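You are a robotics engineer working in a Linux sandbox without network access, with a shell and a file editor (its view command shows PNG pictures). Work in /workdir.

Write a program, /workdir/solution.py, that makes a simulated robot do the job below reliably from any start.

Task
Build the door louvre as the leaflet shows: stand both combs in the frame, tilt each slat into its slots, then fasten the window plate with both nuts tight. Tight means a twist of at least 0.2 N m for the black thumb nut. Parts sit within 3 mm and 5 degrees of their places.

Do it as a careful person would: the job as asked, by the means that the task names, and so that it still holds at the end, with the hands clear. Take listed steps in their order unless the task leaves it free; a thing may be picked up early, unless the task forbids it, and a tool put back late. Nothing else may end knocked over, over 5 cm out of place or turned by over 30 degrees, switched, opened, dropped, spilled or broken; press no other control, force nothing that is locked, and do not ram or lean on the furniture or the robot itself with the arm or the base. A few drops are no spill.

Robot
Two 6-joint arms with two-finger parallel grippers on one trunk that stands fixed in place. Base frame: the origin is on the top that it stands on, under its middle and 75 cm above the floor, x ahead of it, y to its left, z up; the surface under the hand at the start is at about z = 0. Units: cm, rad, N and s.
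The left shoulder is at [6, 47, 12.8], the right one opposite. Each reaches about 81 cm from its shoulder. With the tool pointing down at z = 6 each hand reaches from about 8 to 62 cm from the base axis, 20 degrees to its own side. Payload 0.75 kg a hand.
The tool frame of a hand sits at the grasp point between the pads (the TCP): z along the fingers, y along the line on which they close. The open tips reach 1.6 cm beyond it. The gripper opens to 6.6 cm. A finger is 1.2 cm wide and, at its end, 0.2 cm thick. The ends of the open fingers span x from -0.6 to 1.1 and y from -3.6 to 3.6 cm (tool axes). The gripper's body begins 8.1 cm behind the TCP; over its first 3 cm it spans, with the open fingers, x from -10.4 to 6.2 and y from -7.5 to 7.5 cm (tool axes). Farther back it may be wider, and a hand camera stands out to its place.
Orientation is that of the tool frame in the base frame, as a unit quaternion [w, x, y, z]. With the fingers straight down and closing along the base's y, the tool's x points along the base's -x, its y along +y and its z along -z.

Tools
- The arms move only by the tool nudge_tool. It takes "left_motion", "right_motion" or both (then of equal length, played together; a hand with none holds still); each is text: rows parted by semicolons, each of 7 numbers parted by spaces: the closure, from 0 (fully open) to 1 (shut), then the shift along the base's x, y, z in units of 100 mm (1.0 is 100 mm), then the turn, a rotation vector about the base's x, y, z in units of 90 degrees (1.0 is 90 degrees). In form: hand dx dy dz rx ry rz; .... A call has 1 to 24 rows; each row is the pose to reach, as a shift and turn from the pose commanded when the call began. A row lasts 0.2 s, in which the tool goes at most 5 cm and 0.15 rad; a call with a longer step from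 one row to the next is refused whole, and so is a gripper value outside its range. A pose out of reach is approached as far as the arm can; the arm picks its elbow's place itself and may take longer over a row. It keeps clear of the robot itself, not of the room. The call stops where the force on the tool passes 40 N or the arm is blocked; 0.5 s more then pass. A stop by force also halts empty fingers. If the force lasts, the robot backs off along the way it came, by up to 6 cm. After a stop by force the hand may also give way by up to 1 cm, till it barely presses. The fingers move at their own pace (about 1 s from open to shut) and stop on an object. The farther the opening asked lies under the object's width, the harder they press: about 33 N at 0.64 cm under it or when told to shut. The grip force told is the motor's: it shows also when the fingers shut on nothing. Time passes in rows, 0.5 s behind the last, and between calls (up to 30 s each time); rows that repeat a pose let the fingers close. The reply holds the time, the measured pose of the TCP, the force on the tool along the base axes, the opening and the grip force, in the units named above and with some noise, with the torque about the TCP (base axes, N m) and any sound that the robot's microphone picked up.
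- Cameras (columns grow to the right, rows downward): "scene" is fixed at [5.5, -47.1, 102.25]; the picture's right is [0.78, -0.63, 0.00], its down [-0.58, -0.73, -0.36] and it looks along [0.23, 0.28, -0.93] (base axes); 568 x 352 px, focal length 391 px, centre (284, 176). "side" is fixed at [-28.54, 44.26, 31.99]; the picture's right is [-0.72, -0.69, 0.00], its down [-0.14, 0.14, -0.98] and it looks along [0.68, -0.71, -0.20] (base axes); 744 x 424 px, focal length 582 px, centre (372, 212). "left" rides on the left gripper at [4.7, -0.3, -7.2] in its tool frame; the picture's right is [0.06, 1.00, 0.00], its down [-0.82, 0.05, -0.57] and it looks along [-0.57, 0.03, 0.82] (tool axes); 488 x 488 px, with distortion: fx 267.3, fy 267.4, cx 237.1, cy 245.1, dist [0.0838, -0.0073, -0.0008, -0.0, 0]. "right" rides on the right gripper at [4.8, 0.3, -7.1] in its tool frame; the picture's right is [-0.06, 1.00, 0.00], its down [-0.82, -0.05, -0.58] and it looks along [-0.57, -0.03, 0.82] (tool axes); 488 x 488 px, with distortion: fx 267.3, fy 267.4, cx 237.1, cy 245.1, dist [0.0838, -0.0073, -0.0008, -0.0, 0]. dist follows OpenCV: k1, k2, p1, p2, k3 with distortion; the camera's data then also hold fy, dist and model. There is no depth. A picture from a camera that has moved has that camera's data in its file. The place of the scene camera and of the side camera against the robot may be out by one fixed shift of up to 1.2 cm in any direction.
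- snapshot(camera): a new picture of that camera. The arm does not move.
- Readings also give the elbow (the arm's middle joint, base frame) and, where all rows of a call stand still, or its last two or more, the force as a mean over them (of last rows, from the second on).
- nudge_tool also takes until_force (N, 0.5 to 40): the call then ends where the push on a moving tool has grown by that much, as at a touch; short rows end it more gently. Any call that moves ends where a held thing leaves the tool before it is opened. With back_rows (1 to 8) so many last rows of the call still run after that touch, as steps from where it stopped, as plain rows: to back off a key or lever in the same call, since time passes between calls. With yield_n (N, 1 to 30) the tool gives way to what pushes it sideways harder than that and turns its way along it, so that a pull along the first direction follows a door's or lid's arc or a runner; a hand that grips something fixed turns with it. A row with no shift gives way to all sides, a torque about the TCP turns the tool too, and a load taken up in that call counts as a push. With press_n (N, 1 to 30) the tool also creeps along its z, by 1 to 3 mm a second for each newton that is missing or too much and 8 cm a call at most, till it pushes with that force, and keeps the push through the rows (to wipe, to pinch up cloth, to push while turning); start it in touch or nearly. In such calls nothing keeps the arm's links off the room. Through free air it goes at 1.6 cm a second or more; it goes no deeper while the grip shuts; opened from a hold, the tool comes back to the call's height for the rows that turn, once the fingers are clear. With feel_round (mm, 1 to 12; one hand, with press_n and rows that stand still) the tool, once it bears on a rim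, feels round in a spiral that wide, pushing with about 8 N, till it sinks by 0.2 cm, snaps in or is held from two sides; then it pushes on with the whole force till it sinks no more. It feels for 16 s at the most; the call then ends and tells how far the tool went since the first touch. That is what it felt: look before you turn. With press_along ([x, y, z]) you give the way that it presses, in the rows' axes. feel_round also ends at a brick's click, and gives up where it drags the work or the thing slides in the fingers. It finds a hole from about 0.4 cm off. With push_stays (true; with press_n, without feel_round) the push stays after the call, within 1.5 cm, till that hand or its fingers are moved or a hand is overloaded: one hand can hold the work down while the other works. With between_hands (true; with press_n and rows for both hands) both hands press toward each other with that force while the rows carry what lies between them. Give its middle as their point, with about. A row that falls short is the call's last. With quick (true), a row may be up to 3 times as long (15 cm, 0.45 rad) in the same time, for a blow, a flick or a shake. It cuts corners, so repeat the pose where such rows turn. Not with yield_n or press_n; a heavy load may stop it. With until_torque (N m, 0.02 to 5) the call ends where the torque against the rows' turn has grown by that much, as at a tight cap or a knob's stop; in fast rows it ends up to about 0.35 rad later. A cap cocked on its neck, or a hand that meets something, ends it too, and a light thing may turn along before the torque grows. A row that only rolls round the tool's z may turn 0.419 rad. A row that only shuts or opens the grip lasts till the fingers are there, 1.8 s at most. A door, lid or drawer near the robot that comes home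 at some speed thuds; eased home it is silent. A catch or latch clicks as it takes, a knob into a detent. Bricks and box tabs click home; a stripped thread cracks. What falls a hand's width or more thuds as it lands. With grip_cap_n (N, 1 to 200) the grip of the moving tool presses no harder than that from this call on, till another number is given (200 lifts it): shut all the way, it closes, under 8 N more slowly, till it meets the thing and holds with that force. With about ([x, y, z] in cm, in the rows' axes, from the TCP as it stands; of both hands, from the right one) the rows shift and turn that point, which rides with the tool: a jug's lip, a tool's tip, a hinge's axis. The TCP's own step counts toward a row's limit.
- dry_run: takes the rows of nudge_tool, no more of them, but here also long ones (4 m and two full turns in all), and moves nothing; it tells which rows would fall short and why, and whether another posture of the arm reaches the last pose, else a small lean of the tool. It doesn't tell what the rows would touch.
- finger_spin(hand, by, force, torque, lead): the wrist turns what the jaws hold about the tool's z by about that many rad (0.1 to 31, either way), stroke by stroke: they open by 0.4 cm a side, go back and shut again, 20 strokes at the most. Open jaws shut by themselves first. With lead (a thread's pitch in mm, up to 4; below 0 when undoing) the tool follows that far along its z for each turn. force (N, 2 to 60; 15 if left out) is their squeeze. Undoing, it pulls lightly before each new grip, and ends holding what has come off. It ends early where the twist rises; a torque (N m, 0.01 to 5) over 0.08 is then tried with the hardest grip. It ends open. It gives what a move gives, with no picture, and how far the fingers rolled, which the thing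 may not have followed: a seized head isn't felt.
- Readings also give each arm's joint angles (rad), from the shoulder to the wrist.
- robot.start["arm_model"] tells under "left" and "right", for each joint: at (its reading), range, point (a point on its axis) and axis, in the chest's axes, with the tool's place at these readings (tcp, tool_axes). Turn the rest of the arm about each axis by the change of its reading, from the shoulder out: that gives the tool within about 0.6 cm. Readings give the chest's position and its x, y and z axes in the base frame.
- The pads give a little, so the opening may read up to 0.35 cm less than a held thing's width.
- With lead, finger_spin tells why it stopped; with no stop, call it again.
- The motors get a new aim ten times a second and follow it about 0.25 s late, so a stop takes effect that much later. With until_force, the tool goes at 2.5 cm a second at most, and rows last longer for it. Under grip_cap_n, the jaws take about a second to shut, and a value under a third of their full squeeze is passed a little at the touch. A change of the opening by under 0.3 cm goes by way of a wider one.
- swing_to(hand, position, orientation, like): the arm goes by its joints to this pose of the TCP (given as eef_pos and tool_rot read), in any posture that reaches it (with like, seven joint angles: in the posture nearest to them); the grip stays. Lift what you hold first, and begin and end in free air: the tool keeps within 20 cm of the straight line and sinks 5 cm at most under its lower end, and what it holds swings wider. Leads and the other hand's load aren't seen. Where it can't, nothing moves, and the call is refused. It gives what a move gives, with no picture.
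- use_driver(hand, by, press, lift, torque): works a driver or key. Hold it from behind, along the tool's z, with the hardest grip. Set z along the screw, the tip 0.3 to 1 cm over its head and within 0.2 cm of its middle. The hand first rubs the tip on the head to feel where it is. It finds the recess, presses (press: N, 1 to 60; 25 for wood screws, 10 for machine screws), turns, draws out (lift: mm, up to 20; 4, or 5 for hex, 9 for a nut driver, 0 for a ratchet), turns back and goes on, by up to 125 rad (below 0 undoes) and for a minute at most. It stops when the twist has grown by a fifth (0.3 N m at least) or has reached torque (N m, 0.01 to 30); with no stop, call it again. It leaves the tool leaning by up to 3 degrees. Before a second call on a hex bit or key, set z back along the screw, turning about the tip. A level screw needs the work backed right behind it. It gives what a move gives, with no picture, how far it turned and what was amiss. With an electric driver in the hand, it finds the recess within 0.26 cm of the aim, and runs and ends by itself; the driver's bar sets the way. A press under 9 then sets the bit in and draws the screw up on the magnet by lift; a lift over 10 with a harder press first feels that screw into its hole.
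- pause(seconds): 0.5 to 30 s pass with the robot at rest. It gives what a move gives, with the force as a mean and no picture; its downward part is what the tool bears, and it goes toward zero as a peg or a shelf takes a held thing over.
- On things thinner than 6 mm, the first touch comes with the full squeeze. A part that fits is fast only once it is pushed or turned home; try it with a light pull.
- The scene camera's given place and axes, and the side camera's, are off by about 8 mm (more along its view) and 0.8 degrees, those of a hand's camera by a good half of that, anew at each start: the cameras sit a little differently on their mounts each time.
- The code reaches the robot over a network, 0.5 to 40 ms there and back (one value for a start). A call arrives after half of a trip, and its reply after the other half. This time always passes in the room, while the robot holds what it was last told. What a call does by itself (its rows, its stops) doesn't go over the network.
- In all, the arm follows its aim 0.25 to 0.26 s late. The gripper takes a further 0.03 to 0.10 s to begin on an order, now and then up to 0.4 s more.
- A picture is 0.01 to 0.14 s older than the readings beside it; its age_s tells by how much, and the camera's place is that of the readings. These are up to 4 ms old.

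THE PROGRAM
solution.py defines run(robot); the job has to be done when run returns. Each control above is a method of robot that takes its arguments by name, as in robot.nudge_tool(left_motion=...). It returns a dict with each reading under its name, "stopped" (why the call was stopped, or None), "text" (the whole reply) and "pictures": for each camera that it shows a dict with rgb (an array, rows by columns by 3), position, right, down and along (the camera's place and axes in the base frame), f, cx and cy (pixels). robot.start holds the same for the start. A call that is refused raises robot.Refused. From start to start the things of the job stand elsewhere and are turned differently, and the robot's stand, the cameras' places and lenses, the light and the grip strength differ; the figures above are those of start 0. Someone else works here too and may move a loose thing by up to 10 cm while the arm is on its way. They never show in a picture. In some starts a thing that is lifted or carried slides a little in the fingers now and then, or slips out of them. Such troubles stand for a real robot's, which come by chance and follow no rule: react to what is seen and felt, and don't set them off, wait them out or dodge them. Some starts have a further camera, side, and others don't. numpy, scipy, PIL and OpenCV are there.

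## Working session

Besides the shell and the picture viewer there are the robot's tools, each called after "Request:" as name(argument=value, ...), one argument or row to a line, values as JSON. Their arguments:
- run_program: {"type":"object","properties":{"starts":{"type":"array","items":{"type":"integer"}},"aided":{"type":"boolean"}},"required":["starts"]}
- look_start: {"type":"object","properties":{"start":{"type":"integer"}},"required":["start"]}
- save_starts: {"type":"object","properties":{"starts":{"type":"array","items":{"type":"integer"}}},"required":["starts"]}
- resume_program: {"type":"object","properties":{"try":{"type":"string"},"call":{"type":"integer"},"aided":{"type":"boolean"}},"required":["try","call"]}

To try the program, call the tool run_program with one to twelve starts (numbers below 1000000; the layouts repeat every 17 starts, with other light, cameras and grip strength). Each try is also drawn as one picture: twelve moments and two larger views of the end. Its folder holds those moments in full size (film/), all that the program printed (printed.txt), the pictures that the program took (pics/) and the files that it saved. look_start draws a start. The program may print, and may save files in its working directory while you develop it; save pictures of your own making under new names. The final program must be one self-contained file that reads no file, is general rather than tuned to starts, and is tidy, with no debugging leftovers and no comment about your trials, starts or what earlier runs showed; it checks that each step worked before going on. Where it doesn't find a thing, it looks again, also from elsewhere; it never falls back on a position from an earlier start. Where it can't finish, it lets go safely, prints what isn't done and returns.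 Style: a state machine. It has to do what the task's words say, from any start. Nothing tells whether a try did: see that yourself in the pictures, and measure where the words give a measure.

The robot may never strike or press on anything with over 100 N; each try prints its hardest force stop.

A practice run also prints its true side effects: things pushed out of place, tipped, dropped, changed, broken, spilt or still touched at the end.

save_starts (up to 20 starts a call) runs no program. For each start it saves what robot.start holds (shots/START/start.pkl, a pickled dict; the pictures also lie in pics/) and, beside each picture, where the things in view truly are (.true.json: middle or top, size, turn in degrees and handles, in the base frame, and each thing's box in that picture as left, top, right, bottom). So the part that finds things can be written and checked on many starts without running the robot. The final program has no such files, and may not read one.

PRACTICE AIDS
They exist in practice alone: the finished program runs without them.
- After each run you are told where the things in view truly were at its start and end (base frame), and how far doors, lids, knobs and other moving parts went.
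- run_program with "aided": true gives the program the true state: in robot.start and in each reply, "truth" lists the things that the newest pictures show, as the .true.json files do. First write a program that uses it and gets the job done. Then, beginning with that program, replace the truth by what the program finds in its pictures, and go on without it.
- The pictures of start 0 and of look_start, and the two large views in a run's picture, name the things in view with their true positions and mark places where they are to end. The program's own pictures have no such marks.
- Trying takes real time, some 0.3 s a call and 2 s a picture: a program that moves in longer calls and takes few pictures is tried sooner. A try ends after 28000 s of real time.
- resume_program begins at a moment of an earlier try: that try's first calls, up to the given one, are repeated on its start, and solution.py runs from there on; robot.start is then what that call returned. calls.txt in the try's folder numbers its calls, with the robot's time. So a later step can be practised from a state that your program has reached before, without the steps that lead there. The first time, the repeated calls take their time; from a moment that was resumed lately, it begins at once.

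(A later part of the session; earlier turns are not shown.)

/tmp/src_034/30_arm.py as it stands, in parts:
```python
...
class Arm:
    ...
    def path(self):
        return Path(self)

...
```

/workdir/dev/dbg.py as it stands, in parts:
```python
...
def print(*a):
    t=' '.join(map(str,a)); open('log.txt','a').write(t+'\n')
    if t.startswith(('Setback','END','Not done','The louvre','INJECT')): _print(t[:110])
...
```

```bash
cd /workdir; head -8 runs/034_start101/calls.txt | cut -c1-260; wc -l runs/034_start1*/calls.txt; ls runs/034_start101/film runs/034_start101/pics | head -40; grep -n "a move was stopped" solution.py
```

```text
1 3.5 s pause
2 3.5 s snapshot
3 4.1 s snapshot
4 5.5 s swing_to
5 6.2 s swing_to
6 7.8 s nudge_tool
7 7.8 s snapshot
8 8.1 s snapshot
   460 runs/034_start100/calls.txt
   569 runs/034_start101/calls.txt
   495 runs/034_start102/calls.txt
   462 runs/034_start103/calls.txt
   473 runs/034_start104/calls.txt
   449 runs/034_start105/calls.txt
   456 runs/034_start106/calls.txt
   526 runs/034_start107/calls.txt
   475 runs/034_start108/calls.txt
   470 runs/034_start109/calls.txt
   488 runs/034_start110/calls.txt
   496 runs/034_start111/calls.txt
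  5819 total
runs/034_start101/film:
00_0s.png
01_34s.png
02_72s.png
03_126s.png
04_189s.png
05_266s.png
06_374s.png
07_523s.png
08_698s.png
09_881s.png
10_1035s.png
11_1197s.png

runs/034_start101/pics:
000_left.json
000_left.png
000_right.json
000_right.png
000_scene.json
000_scene.png
000_side.json
000_side.png
002_left.json
002_left.png
003_right.json
003_right.png
008_left.json
008_left.png
009_right.json
009_right.png
012_left.json
012_left.png
013_right.json
013_right.png
015_left.json
015_left.png
016_right.json
016_right.png
019_right.json
965:            raise Trouble("a move was stopped")
```

View /workdir/runs/034_start101/film.png

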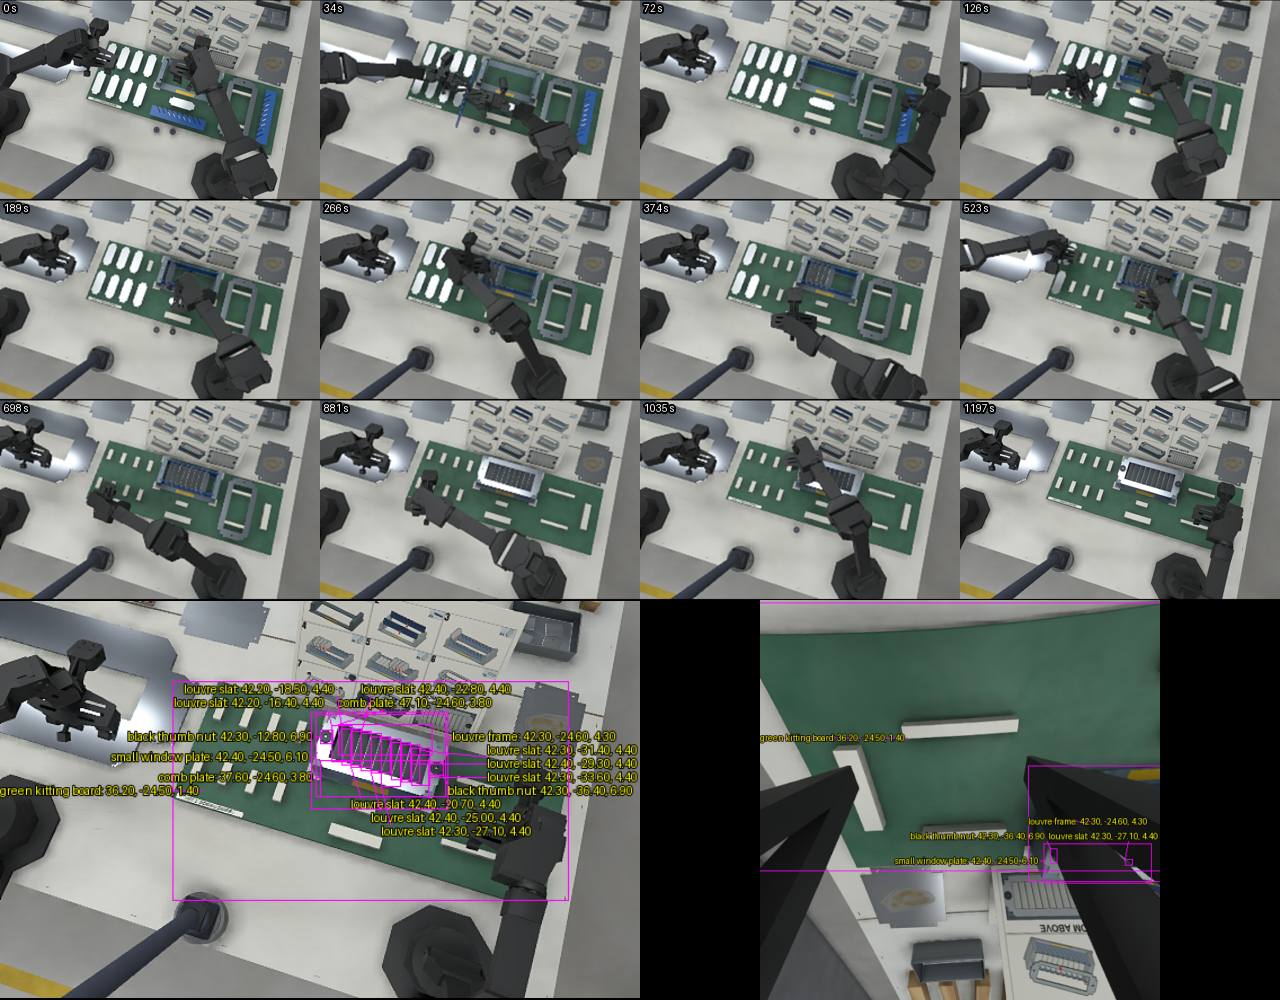

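```bash
cd /workdir; sed -n 925,1000p solution.py; grep -n "Setback in" solution.py
```

```text
        return reply

    def anchor(self, arm):
        """Gives the arm a known command again."""
        joints = arm.joints + arm.friction.lead(arm.linkage.weights(arm.joints), np.zeros(6))
        command = arm.linkage.forward(joints)
        x, y, z, w = Rotation.from_matrix(command[:3, :3]).as_quat()
        try:
            self.take(self.robot.swing_to(hand=arm.side, position=command[:3, 3].tolist(), orientation=[w, x, y, z],
                                          like=np.insert(joints * arm.linkage.sense, 2, 0.0).tolist()))
        except self.robot.Refused:
            return
        arm.command, arm.aim, arm.adrift = command, arm.joints, False

    def play(self, *paths, **options):
        """Plays the paths together; gives the joints' last ways, or None if the robot stopped."""
        rows = {path.arm: self.within_limits(path.arm, path.arm.commands(path)) for path in paths if path}
        count = max(map(len, rows.values()), default=0)
        for first in range(0, count, 24):
            chunks = {arm: [mine[min(i, len(mine) - 1)] for i in range(first, min(first + 24, count))]
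                      for arm, mine in rows.items()}
            motions = {arm.side + "_motion": self.motion(arm, chunk) for arm, chunk in chunks.items()}
            reply = self.take(self.robot.nudge_tool(**motions, **options))
            stopped = reply["stopped"] or "out of reach" in reply["text"]
            for arm, chunk in chunks.items():
                arm.command, arm.opening, _, arm.aim = chunk[-1]
                if stopped:
                    arm.lose_command()
            if stopped:
                return None
        return {arm: mine[-1][2] for arm, mine in rows.items()}

    def move(self, *paths):
        """Plays paths through free air."""
        for path in paths:
            if path.arm.adrift:
                self.anchor(path.arm)
        before = {arm: arm.joints for arm in self.arms}
        ways = self.play(*self.staggered(*paths) if len(paths) == 2 else paths)
        if ways is None:
            raise Trouble("a move was stopped")
        for arm, pushed in ways.items():
            if np.linalg.norm(arm.miss(arm.calibration.tool(arm.aim))) > 2.0:
                arm.lose_command()
                raise Trouble("the %s hand fell short" % arm.side)
            arm.learn_friction(pushed, np.abs(arm.joints - before[arm]).max())

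    def push(self, path, **options):
        """Plays a path that may meet something; gives how far the fingertips are from its end."""
        self.play(path, **options)
        path.arm.aim = path.arm.joints
        return path.arm.miss(path.end)

    def approach(self, path, pose, way, within):
        """Comes to the pose along the way, and once more while the fingertips are not within reach of it."""
        for _ in range(3):
            self.move(path.line(shift(*-way) @ pose).line(pose, 0.5))
            if np.linalg.norm(path.arm.miss(pose)) < within:
                break
            path = path.arm.path()

    def grip(self, arm, opening):
        """Moves the fingers alone and waits for them."""
        arm.opening = min(opening, arm.OPEN)
        motion = self.motion(arm, [(arm.command, arm.opening)])
        if self.take(self.robot.nudge_tool(**{arm.side + "_motion": motion}))["stopped"]:
            arm.lose_command()
        arm.aim = arm.joints

    def roll(self, arm, to, **options):
        """Turns the wrist's last joint alone to this angle; tells whether the robot stopped it on the way."""
        angle = to - arm.linkage.backward(arm.command)[5]
        angles = np.linspace(0, angle, int(abs(angle) / 0.41) + 2)[1:]
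        rows = [(arm.command @ turn(EZ * angle), arm.opening) for angle in angles]
        reply = self.take(self.robot.nudge_tool(**{arm.side + "_motion": self.motion(arm, rows)}, **options))
        arm.command, arm.aim = rows[-1][0], arm.joints
1605:                print("Setback in %s: %s" % (state.__name__, trouble))
```

```bash
cd /workdir; for s in 101 102 104 107 111; do echo "== $s"; ls runs/034_start$s/pics/*scene.png | sed 's/.*pics\///' | tr '\n' ' '; echo; done; sed -n '/^class Job/,$p' solution.py | grep -n "def " | head -80
```

```text
== 101
000_scene.png 
== 102
000_scene.png 
== 104
000_scene.png 
== 107
000_scene.png 
== 111
000_scene.png 
14:    def __init__(self, robot):
23:    def start_afresh(self):
29:    def run(self, state):
45:    def seat(self):
49:    def blade(self):
53:    def best(options, lack):
60:    def swing(self, path, pose):
63:    def swing_both(self, left, right):
66:    def aside(self, arm, y):
71:    def go(self, arm, pose):
76:    def close_on(self, arm, width):
81:    def squeeze(self, arm, width, pose):
89:    def holds(arm, width):
92:    def sight(self, view, cov, share=0.7, points=20):
97:    def flip_for(self, nominal):
101:    def lose(self, how):
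109:    def locate(self):
122:    def survey(self):
144:    def choose(self):
153:    def viewpoints(self, spot, eyes):
166:    def sightings(self, view):
176:    def find(self, view):
180:        def near(pose):
193:    def note_nuts(self, view):
200:    def look_round(self, spot):
220:    def search(self):
231:    def picks(self, place):
256:    def pick(self):
293:    def slides(self):
309:    def tracks(self, step, terrain):
324:    def shoves(self):
339:    def shove(self):
354:    def carry_on(self):
369:    def resting_places(self):
391:    def put_down(self):
403:    def set_down(self):
414:    def stations(self, flip, grips):
426:    def meet(self, taker, flip, grip, width, *later):
433:    def sight_twice(self, own, other):
447:    def pass_on(self, taker, flip, grip, width, *later):
458:    def relay(self):
464:    def hand_over(self):
469:    def show(self):
474:    def level_in_pinch(self):
480:    def pinch_error(self):
485:    def gauge(self):
495:    def tool_for(self, offset):
503:    def back_out(self, how):
507:    def take_aim(self):
513:    def stand(self):
518:        def tool(along, out, aside, tilt):
521:        def watch():
542:    def slot(self):
553:    def slide_home(self):
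565:    def repinch(self):
578:    def settle(self, seated, top, bottom):
589:    def release(self):
594:    def lay(self):
607:    def thread(self):
614:        def room(seat):
632:    def straddle(self, height, aside):
638:    def stroke(self, way):
647:    def run_down(self):
658:    def tighten(self):
679:    def check(self):
704:    def done(self):
710:    def free_hands(self):
720:    def recover(self):
740:    def give_up(self):
747:    def finish(self):
752:def run(robot):
```

```bash
cd /workdir; for s in 101 102 104 107 111; do echo "== $s"; grep swing_to runs/034_start$s/calls.txt | awk '{printf "%s(%ss) ", $1,$2}'; echo; done; sed -n 1598,1612p solution.py; sed -n '/    def recover/,/    def finish/p' solution.py; sed -n '/    def lose(self/,/    def locate/p' solution.py
```

```text
== 101
4(5.5s) 5(6.2s) 229(360.2s) 230(361.0s) 240(396.5s) 364(707.2s) 365(708.0s) 442(946.5s) 443(947.2s) 494(1069.9s) 556(1182.2s) 
== 102
4(6.1s) 5(6.8s) 22(27.8s) 408(687.4s) 474(805.6s) 
== 104
4(5.3s) 5(6.0s) 310(466.7s) 311(467.4s) 382(658.0s) 448(792.1s) 
== 107
4(5.2s) 5(5.9s) 354(562.7s) 431(762.4s) 502(881.0s) 
== 111
4(4.6s) 5(5.3s) 196(298.3s) 197(299.1s) 265(433.0s) 266(433.8s) 411(721.3s) 484(857.4s) 
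        self.down = self.doubted = False

    def run(self, state):
        while state and self.setbacks < self.PATIENCE + 3:
            try:
                state = state()
            except Exception as trouble:
                print("Setback in %s: %s" % (state.__name__, trouble))
                self.setbacks += 1
                remedy = getattr(trouble, "remedy", None) or self.recover
                state = remedy if self.setbacks < self.PATIENCE else self.give_up
        left = [NAMES[shape] for shape, _ in self.steps]
        print("Not done: " + ", ".join("%d x %s" % (left.count(name), name) for name in dict.fromkeys(left))
              if left else "The louvre is built and both nuts are tight.")

    def recover(self):
        """Takes stock after a setback and picks the state to go on with."""
        part, was_held = self.part, self.part and self.part.holder
        self.free_hands()
        if part is None:
            return self.locate
        if part.holder:
            widths = (WIDTHS[part.shape], self.blade.thickness) if part.shape in BLADES else (WIDTHS[part.shape],)
            sound = any(self.holds(part.holder, width) for width in widths) and self.setbacks % 5
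            return self.carry_on if sound else self.set_down
        if part.pose is None:
            return self.search
        if distance(part.pose, self.seat) < 4:
            return self.check
        if was_held or self.setbacks > 1:
            self.lose("")
            return self.search
        part.on_rest = False
        return self.pick

    def give_up(self):
        """Puts down what is held."""
        self.free_hands()
        if self.part and self.part.holder:
            self.put_down()
        return self.finish

    def finish(self):
    def lose(self, how):
        """Forgets where the part is, so that it will be searched for from where it surely was last."""
        self.part.give_to(None)
        self.lost_at, self.part.pose = self.part.pose[:3, 3] if self.lost_at is None else self.lost_at, None
        return Trouble(how)

    # States: finding things ----------------------------------------------------------------

    def locate(self):
```

```bash
cd /workdir; cat > /tmp/sheet.py <<'EOF'
import sys, glob, os, re
from PIL import Image, ImageDraw
def sheet(out, groups, size=244, cols=6):
    tiles=[]
    for s,a,b in groups:
        for f in sorted(glob.glob(f'/workdir/runs/034_start{s}/pics/*.png')):
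            n=int(os.path.basename(f).split('_')[0])
            if a<=n<=b:
                im=Image.open(f).convert('RGB').resize((size,size))
                ImageDraw.Draw(im).text((3,3),f'{s} '+os.path.basename(f)[:-4],fill=(255,255,0))
                tiles.append(im)
    rows=(len(tiles)+cols-1)//cols
    S=Image.new('RGB',(cols*size,rows*size))
    for i,t in enumerate(tiles): S.paste(t,((i%cols)*size,(i//cols)*size))
    S.save(out); print(out,len(tiles))
sheet('/tmp/a.png',[(101,224,250),(101,360,372),(101,438,452)])
sheet('/tmp/b.png',[(102,16,34),(104,302,318),(107,349,362)])
sheet('/tmp/c.png',[(111,190,208),(111,259,276)])
EOF
python3 /tmp/sheet.py
```

```text
/tmp/a.png 12
/tmp/b.png 13
/tmp/c.png 8
```

View /tmp/a.png

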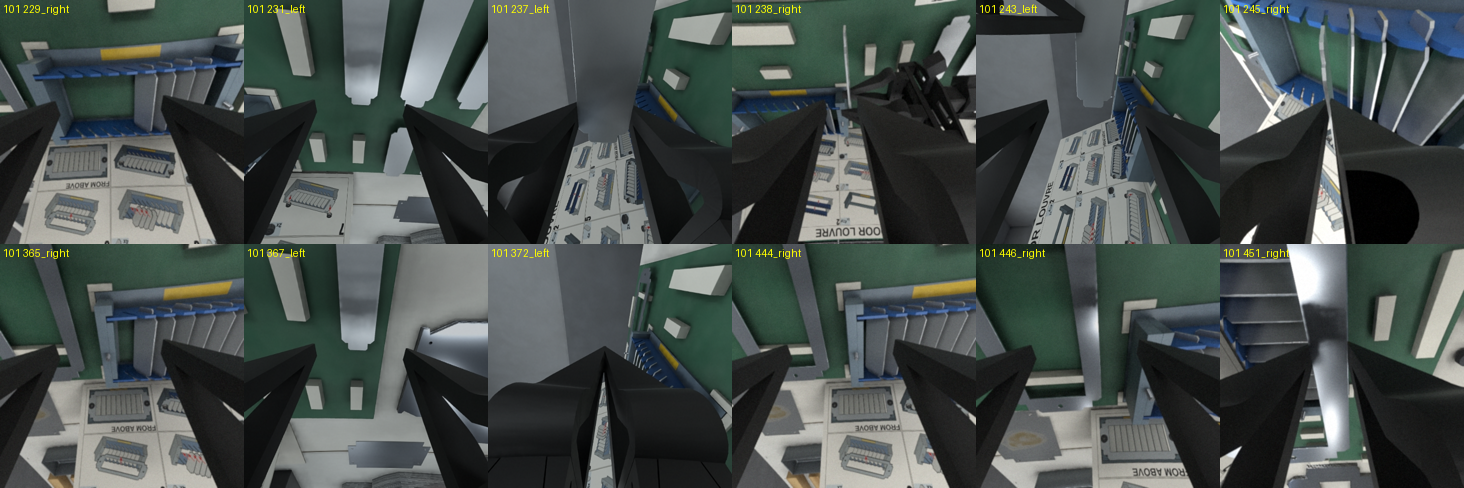

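View /tmp/b.png

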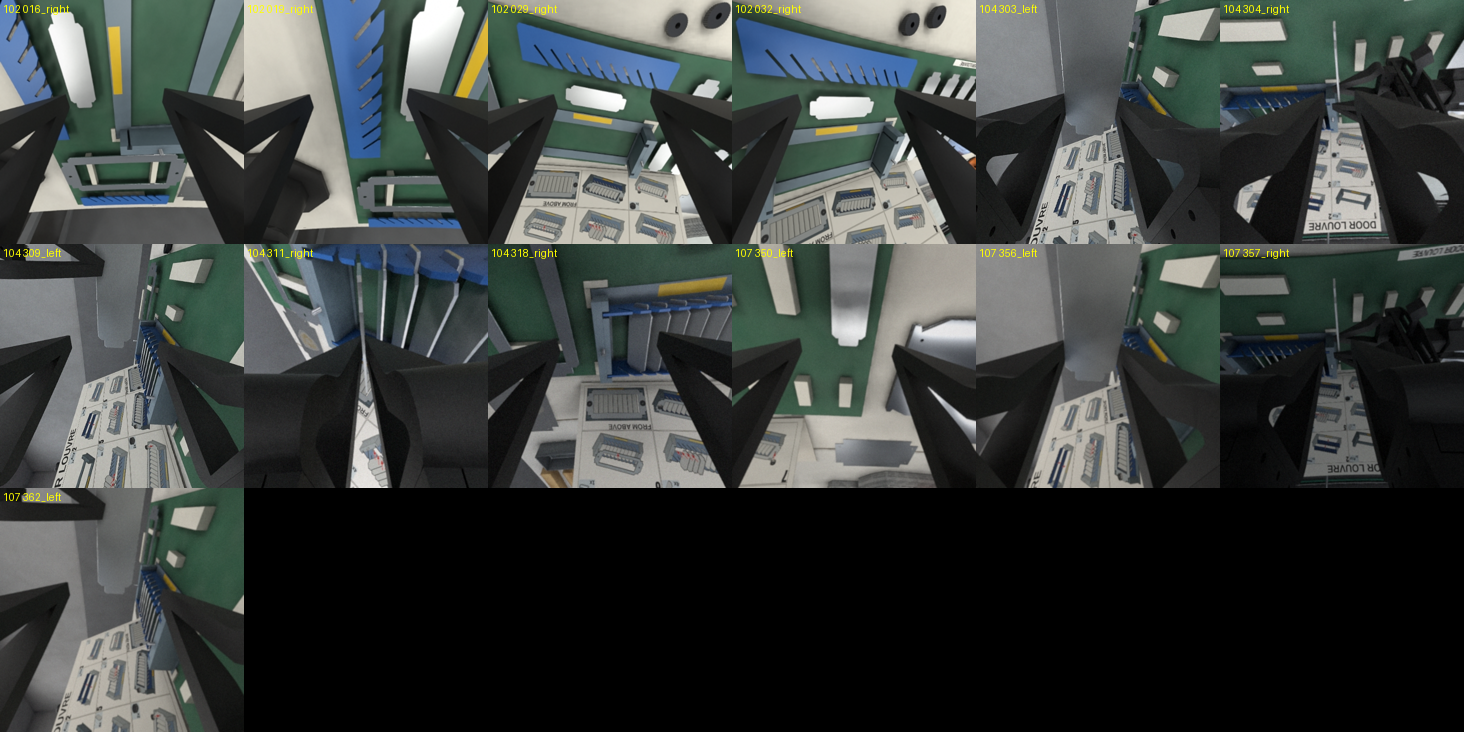

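View /tmp/c.png

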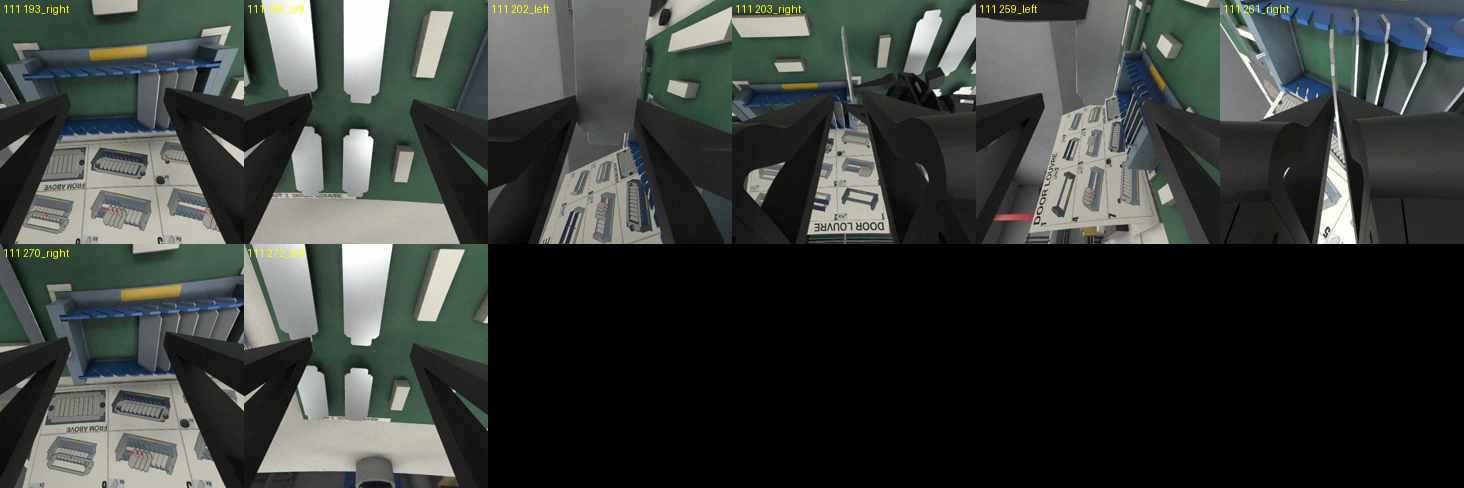

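```bash
cd /workdir; cat > /tmp/seq.py <<'EOF'
import glob, os, sys
for s in (101,102,104,107,111):
    pics={}
    for f in glob.glob(f'/workdir/runs/034_start{s}/pics/*.png'):
        n,c=os.path.basename(f)[:-4].split('_'); pics[int(n)]=c[0].upper()
    out=''
    for l in open(f'/workdir/runs/034_start{s}/calls.txt'):
        p=l.split(); n=int(p[0]); k=p[3]
        out+={'nudge_tool':'.','swing_to':'w','pause':'p','finger_spin':'f'}.get(k, f'{pics.get(n,"?")}{n}' if k=='snapshot' else '*')
    print(s,out,'\n')
EOF
python3 /tmp/seq.py
```

```text
101 pL2R3ww.?7L8.?10?11.R13?14.R16....?21?22......?29?30....?35.R37?38....L43....?48.?50....?55?56......?63?64....L69.?71?72..?75...R79.?81?82..L85....?90.?92....?97L98.....?104L105.....R111.?113......R120.?122....?127L128.....?134L135....?140.?142......?149.?151.....?157?158....R163.?165......?172.?174.....?180L181....?186.R188......?195.?197....?202?203....?208.?210......?217.L219.........ww.?232.?234.....w.?242.?244.?246.....?252R253......?260?261....?266.?268......?275.?277....?282R283....?288.?290......?297.?299.....?305?306....?311.?313......?320.?322....?327?328.....?334.?336.?338.....?344.?346......?353.L355.R357......ww.L367.?369.?371....?376?377....R382.R384........R393.?395....?400.?402......?409.?411.?413.?415.?417.?419.L421.?423.?425.R427.?429.?431.?433.?435......ww.?445.?447......?454.......R462...............................w.?496............R509.?511.....R517......?524...............................w.?558.........R568. 

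102 pL2R3ww.?7L8.?10?11.R13?14.R16.....w.?24.?26.?28....?33?34......?41R42....?47.?49?50....?55....?60.R62....?67?68......R75?76.....?82.L84?85....?90....?95.?97....?102L103......?110?111.....R117.?119......?126.?128.....?134?135......R142?143.....?149.?151......?158.L160.....?166?167.....?173.L175........?184.?186.....?192?193...?197?198......?205?206....?211.?213........?222.R224....R229?230....?235.R237......?244.?246.....?252?253......?260.L262........?271.?273....R278?279....?284.?286.......?294.?296.....?302?303.....L309.?311......?318.L320....?325?326....R331.L333......L340.?342....L347.R349.......?357.?359......?366........?375................................w.?410.................?428.?430.....?436......?443..............................w.?476.................?494. 

104 pL2R3ww.?7L8.?10?11.R13?14.R16....?21?22.......?30?31....?36.R38?39...?43....?48.?50....?55?56......?63?64....L69.?71?72..?75....?80.?82....L87R88......?95?96....R101.?103......?110.?112....R117?118......R125?126....?131.R133......?140.R142.....?148?149....?154.?156......?163.?165.....?171?172.....?178.?180........?189.?191....?196?197....L202.?204......?211.?213.....?219?220....?225.?227......?234.L236....?241?242....?247.?249......R256.?258.....?264?265....?270.?272......R279.?281....?286R287....?292.R294......?301.L303......ww.?313.?315.?317....?322.?324.......L332.R334.?336......?343......?350...............................w.?384.............?398.?400.?402.?404.....?410......?417..............................w.?450.....................?472. 

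107 pL2R3ww.?7L8.?10?11.R13?14.R16....?21?22......?29?30....L35.?37?38....?43....?48.?50....?55?56......?63?64....?69.?71?72...?76...?80.?82?83..L86..?89.?91?92..?95..L98.L100R101..?104....L109.?111....L116?117.....L123R124....?129.?131.......?139.R141....?146?147.....?153?154....?159.?161......?168.R170.....L176?177....?182.R184......?191.?193.....?199R200....?205.?207......?214.?216....?221?222....L227.?229......?236.?238.....?244?245....R250.L252........?261.?263....?268?269....R274.L276......R283.?285.....R291?292....?297.?299......?306.L308....?313L314....?319.?321......?328.?330....?335.?337........?346.R348.....w.L356.?358.?360.L362.R364.?366.?368....?373.?375......?382.?384.....?390.......?398................................w.?433......................?456.?458....?463......?470...............................w.?504....................?525. 

111 pL2R3ww.?7L8.?10?11.R13?14.R16....?21?22......?29?30....?35.R37?38..?41....R46.?48....?53?54......?61?62.....?68.?70?71..?74....?79.?81....?86L87......?94?95....R100.?102......?109.?111....L116R117......?124R125....?130.?132......?139.R141.....?147?148....?153.?155......?162.?164.....L170?171....?176.R178......R185.?187........ww.?199.?201.R203....?208L209.....?215?216....L221.?223.......?231.?233.....R239?240....R245.?247......R254.?256........ww.?268.R270.L272....?277L278......L285?286....?291.?293.......?301.?303.....R309?310....?315.?317......?324.?326....?331?332....R337.?339......?346.?348....?353.R355.......?363.?365......L372......?379...............................w.?413.....................?435.?437.?439.?441....?446......?453..............................w.R486........?495. 
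```

```bash
cd /workdir; cat > /tmp/sheet2.py <<'EOF'
import glob, os
from PIL import Image, ImageDraw
def tiles(s,a,b,size):
    pics=sorted(f for f in glob.glob(f'/workdir/runs/034_start{s}/pics/*.png') if not os.path.basename(f).startswith('000'))
    snaps=[int(l.split()[0]) for l in open(f'/workdir/runs/034_start{s}/calls.txt') if l.split()[3]=='snapshot']
    print(s,len(pics),len(snaps))
    out=[]
    for f in pics:
        n=int(os.path.basename(f).split('_')[0])
        if a<=n<=b:
            im=Image.open(f).convert('RGB').resize((size,size))
            ImageDraw.Draw(im).text((3,3),f'{s} '+os.path.basename(f)[:-4],fill=(255,255,0)); out.append(im)
    return out
def sheet(out,groups,size=210,cols=7):
    T=[t for g in groups for t in tiles(*g,size)]
    S=Image.new('RGB',(cols*size,(len(T)+cols-1)//cols*size))
    for i,t in enumerate(T): S.paste(t,((i%cols)*size,(i//cols)*size))
    S.save(out); print(len(T))
sheet('/tmp/a.png',[(101,366,445),(101,505,535)])
EOF
python3 /tmp/sheet2.py; for s in 101 104 107 111; do ls runs/034_start$s/pics/*.png | sed 's/.*pics\///; s/_right.png/R/; s/_left.png/L/' | tr '\n' ' '; echo; echo; done
```

```text
101 138 138
101 138 138
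21
000L 000R 000_scene.png 000_side.png 002L 003R 008L 009R 012L 013R 015L 016R 019R 026R 027L 036L 037R 043L 045L 046R 053L 059R 062R 068R 069L 078L 079R 085L 088L 089R 093L 098L 100L 101R 105L 111R 114R 120R 121L 128L 129R 135L 138R 145R 148R 154R 155L 162L 163R 168L 170R 178R 181L 187L 188R 194L 196R 204R 206L 213L 214R 219L 221R 229R 231L 237L 238R 243L 245R 253R 255L 269R 272R 281R 283R 286R 293R 294L 301L 302R 307L 310R 317R 319L 324L 325R 331L 333R 340R 342L 349L 350R 355L 357R 365R 367L 372L 373R 379R 382R 384R 391R 393R 401R 403R 405R 416R 418R 421L 426L 427R 432L 434R 444R 446R 451R 453R 460R 462R 465R 467R 469R 471R 473R 475L 477L 480R 482R 484R 486R 489R 499R 501R 509R 517R 552R 565R 568R 574R 581R 616R 626R 

000L 000R 000_scene.png 000_side.png 002L 003R 008L 009R 012L 013R 015L 016R 019R 026R 027L 037L 038R 044L 046L 047R 053L 059R 061R 068R 069L 078L 079R 085L 087L 088R 092L 098R 101R 107R 108L 116L 117R 123L 125R 133R 136R 142R 143L 151L 152R 157L 160R 167R 170L 176L 177R 183L 185R 193R 195L 202L 203R 210L 212R 222R 224L 229L 230R 236L 238R 246R 248L 255L 256R 261L 263R 271R 273L 278L 279R 284L 287R 294R 296L 303L 304R 309L 311R 318R 321L 326L 327R 332L 334R 342R 344R 354R 357R 359R 365R 367R 375R 377R 380R 387R 395R 431R 445R 447R 449R 452R 458R 465R 500R 522R 

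000L 000R 000_scene.png 000_side.png 002L 003R 008L 009R 012L 013R 015L 016R 019R 025R 026L 035L 036R 042L 044L 045R 052L 058R 060R 067R 068L 077L 078R 084L 086L 087R 093L 098L 100L 101R 105L 109L 112L 113R 116L 120L 123L 124R 127L 133R 135R 141R 142L 149L 150R 156L 158R 167R 170R 175R 176L 183L 184R 190L 192R 200R 202L 209L 210R 215L 217R 225R 227L 234L 235R 240L 243R 250R 252L 258L 259R 264L 266R 274R 276L 282L 283R 289L 291R 300R 303L 308L 309R 314L 316R 324R 326L 333L 334R 339L 341R 348R 350L 356L 357R 362L 364R 372R 374R 379R 381R 391R 393R 401R 404R 406R 408R 410R 413R 415R 420R 422R 430R 432R 439R 447R 484R 507R 509R 515R 522R 557R 579R 

000L 000R 000_scene.png 000_side.png 002L 003R 008L 009R 012L 013R 015L 016R 019R 026R 027L 036L 037R 043L 045L 046R 051L 057R 060R 066R 067L 076L 077R 084L 087L 088R 092L 098R 100R 106R 107L 116L 117R 122L 125R 133R 135R 141R 142L 150L 151R 157L 159R 167R 170L 177L 178R 183L 185R 193R 195L 202L 203R 209L 211R 219R 221L 234R 237R 239R 245R 246L 253L 254R 259L 261R 270R 272L 278L 279R 285L 287R 294R 296L 309R 312R 314R 320R 321L 328L 329R 335L 337R 345R 347L 354L 355R 360L 362R 369R 372L 377L 378R 383L 385R 392R 395R 400R 402R 410R 412R 420R 427R 463R 486R 488R 490R 492R 497R 505R 539R 549R 
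```

View /tmp/a.png

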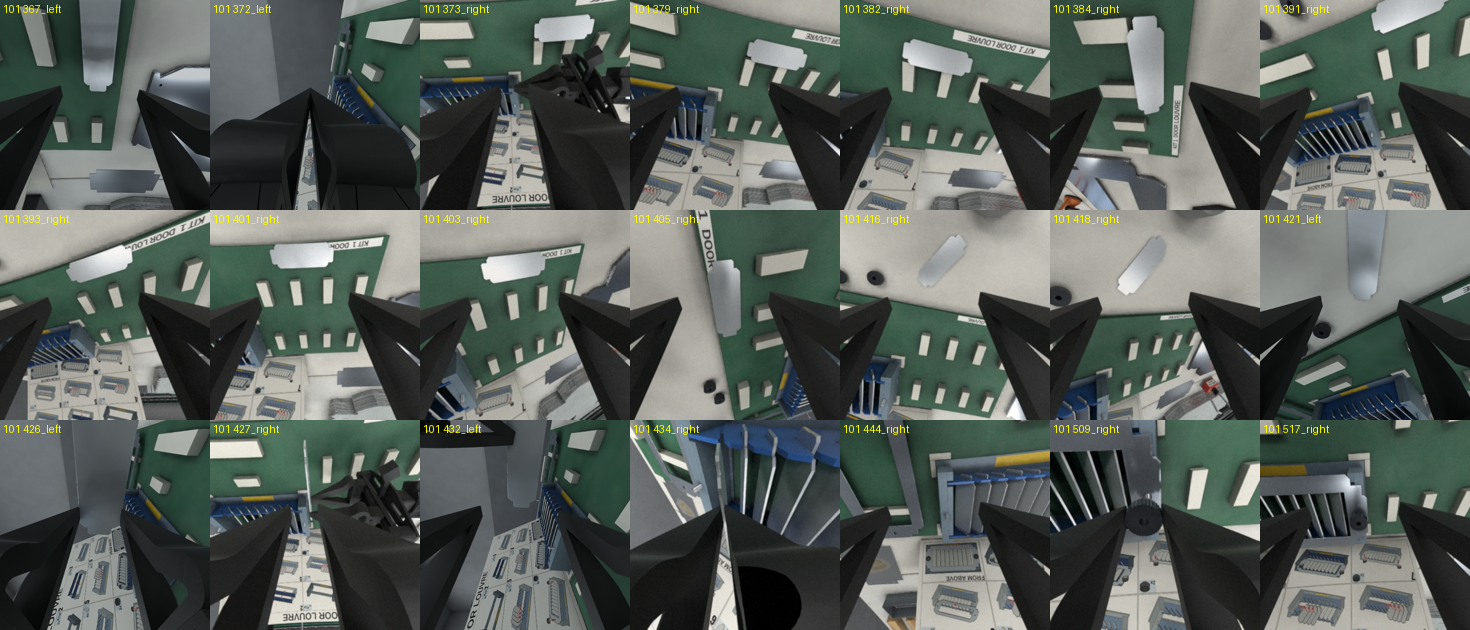

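```bash
cd /workdir; sed -i '$d' /tmp/sheet2.py; cat >> /tmp/sheet2.py <<'EOF'
sheet('/tmp/a.png',[(101,253,283),(101,460,501),(111,219,246),(111,294,321)])
sheet('/tmp/b.png',[(104,352,380),(107,400,432),(102,19,70)])
EOF
python3 /tmp/sheet2.py | tail -12
```

```text
101 138 138
101 138 138
111 112 112
111 112 112
36
104 106 106
107 123 123
102 107 107
31
```

View /tmp/a.png

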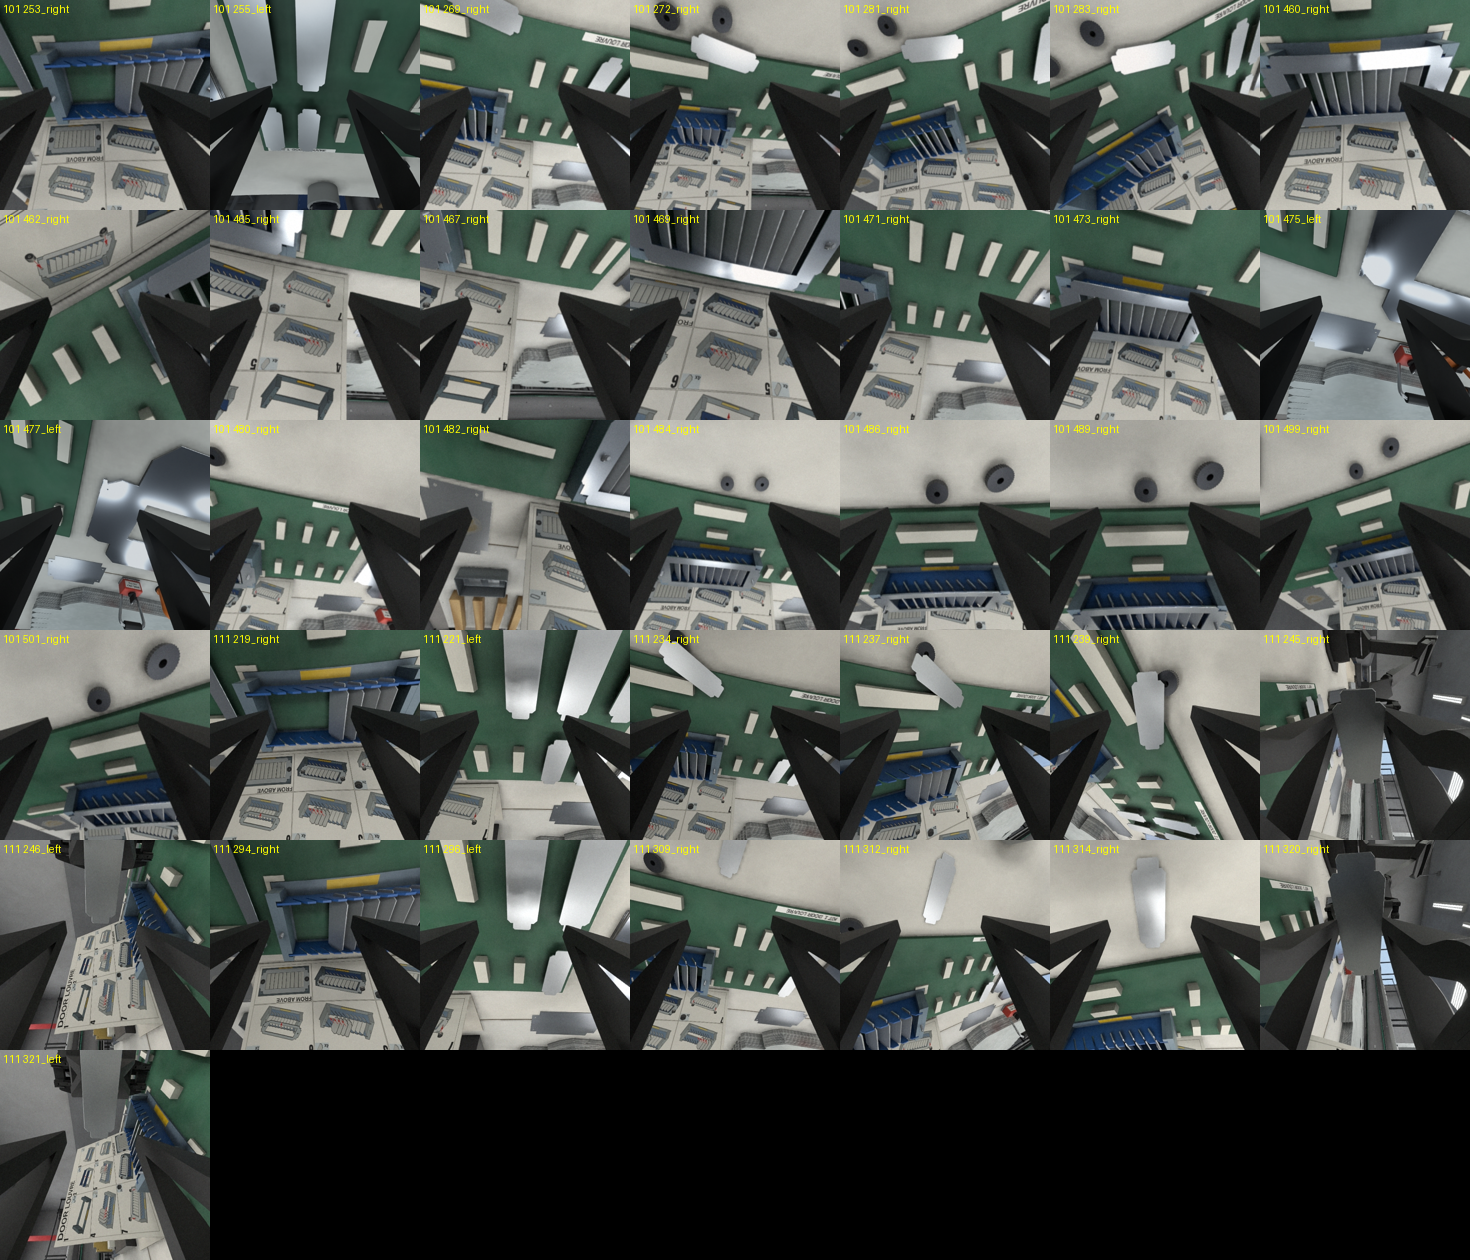

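View /tmp/b.png

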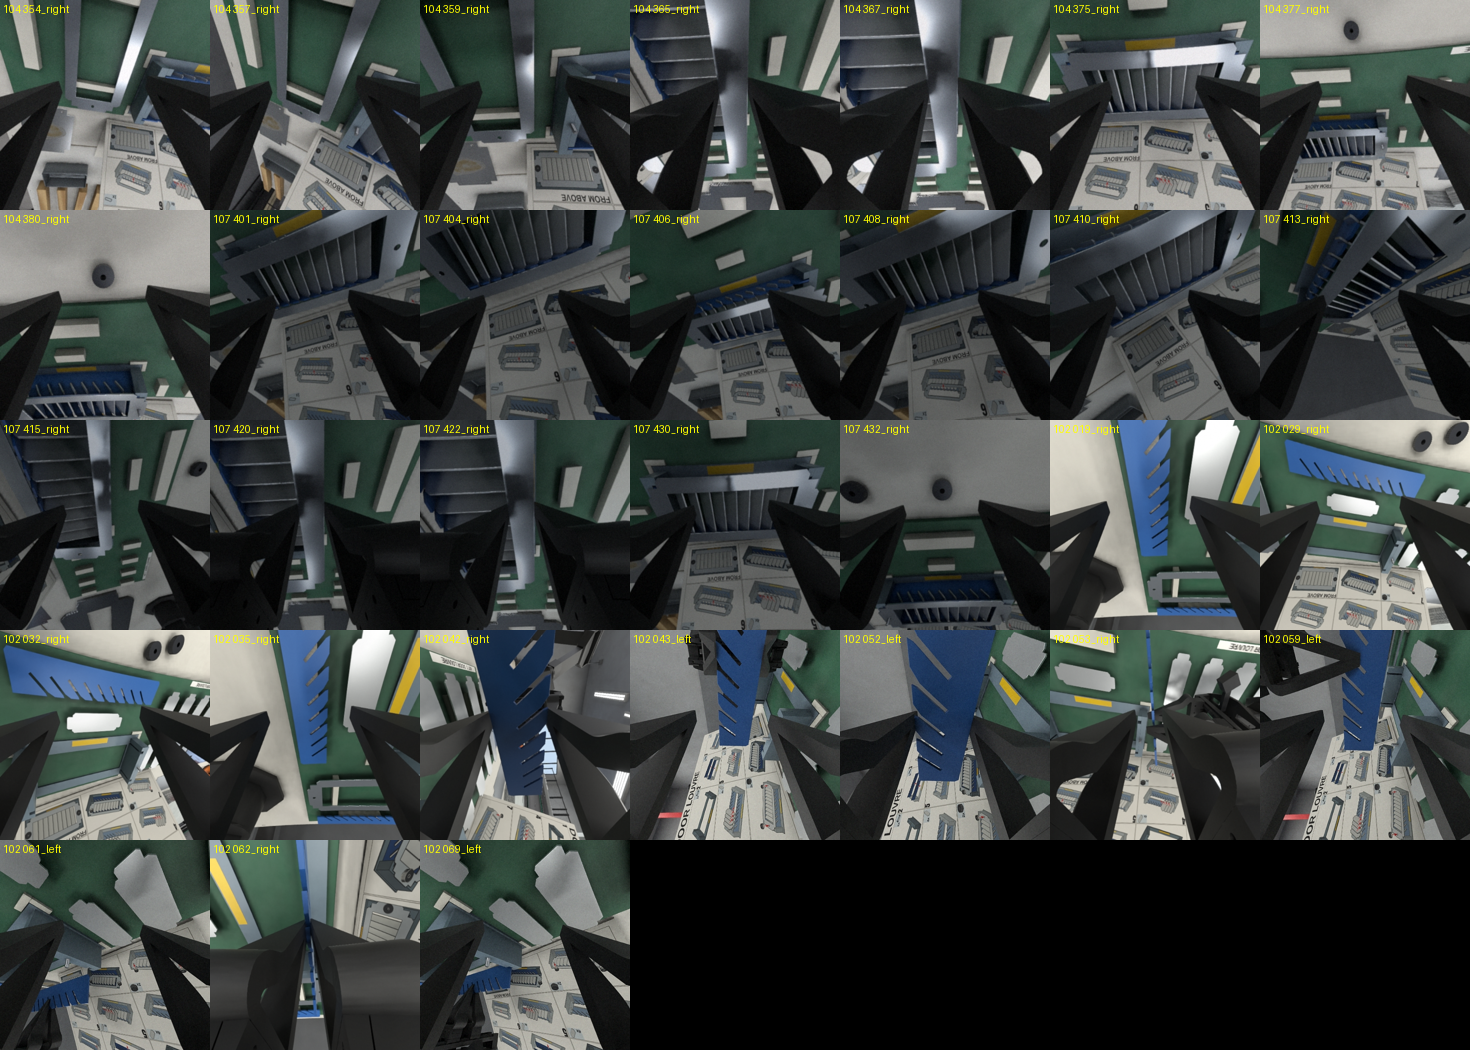

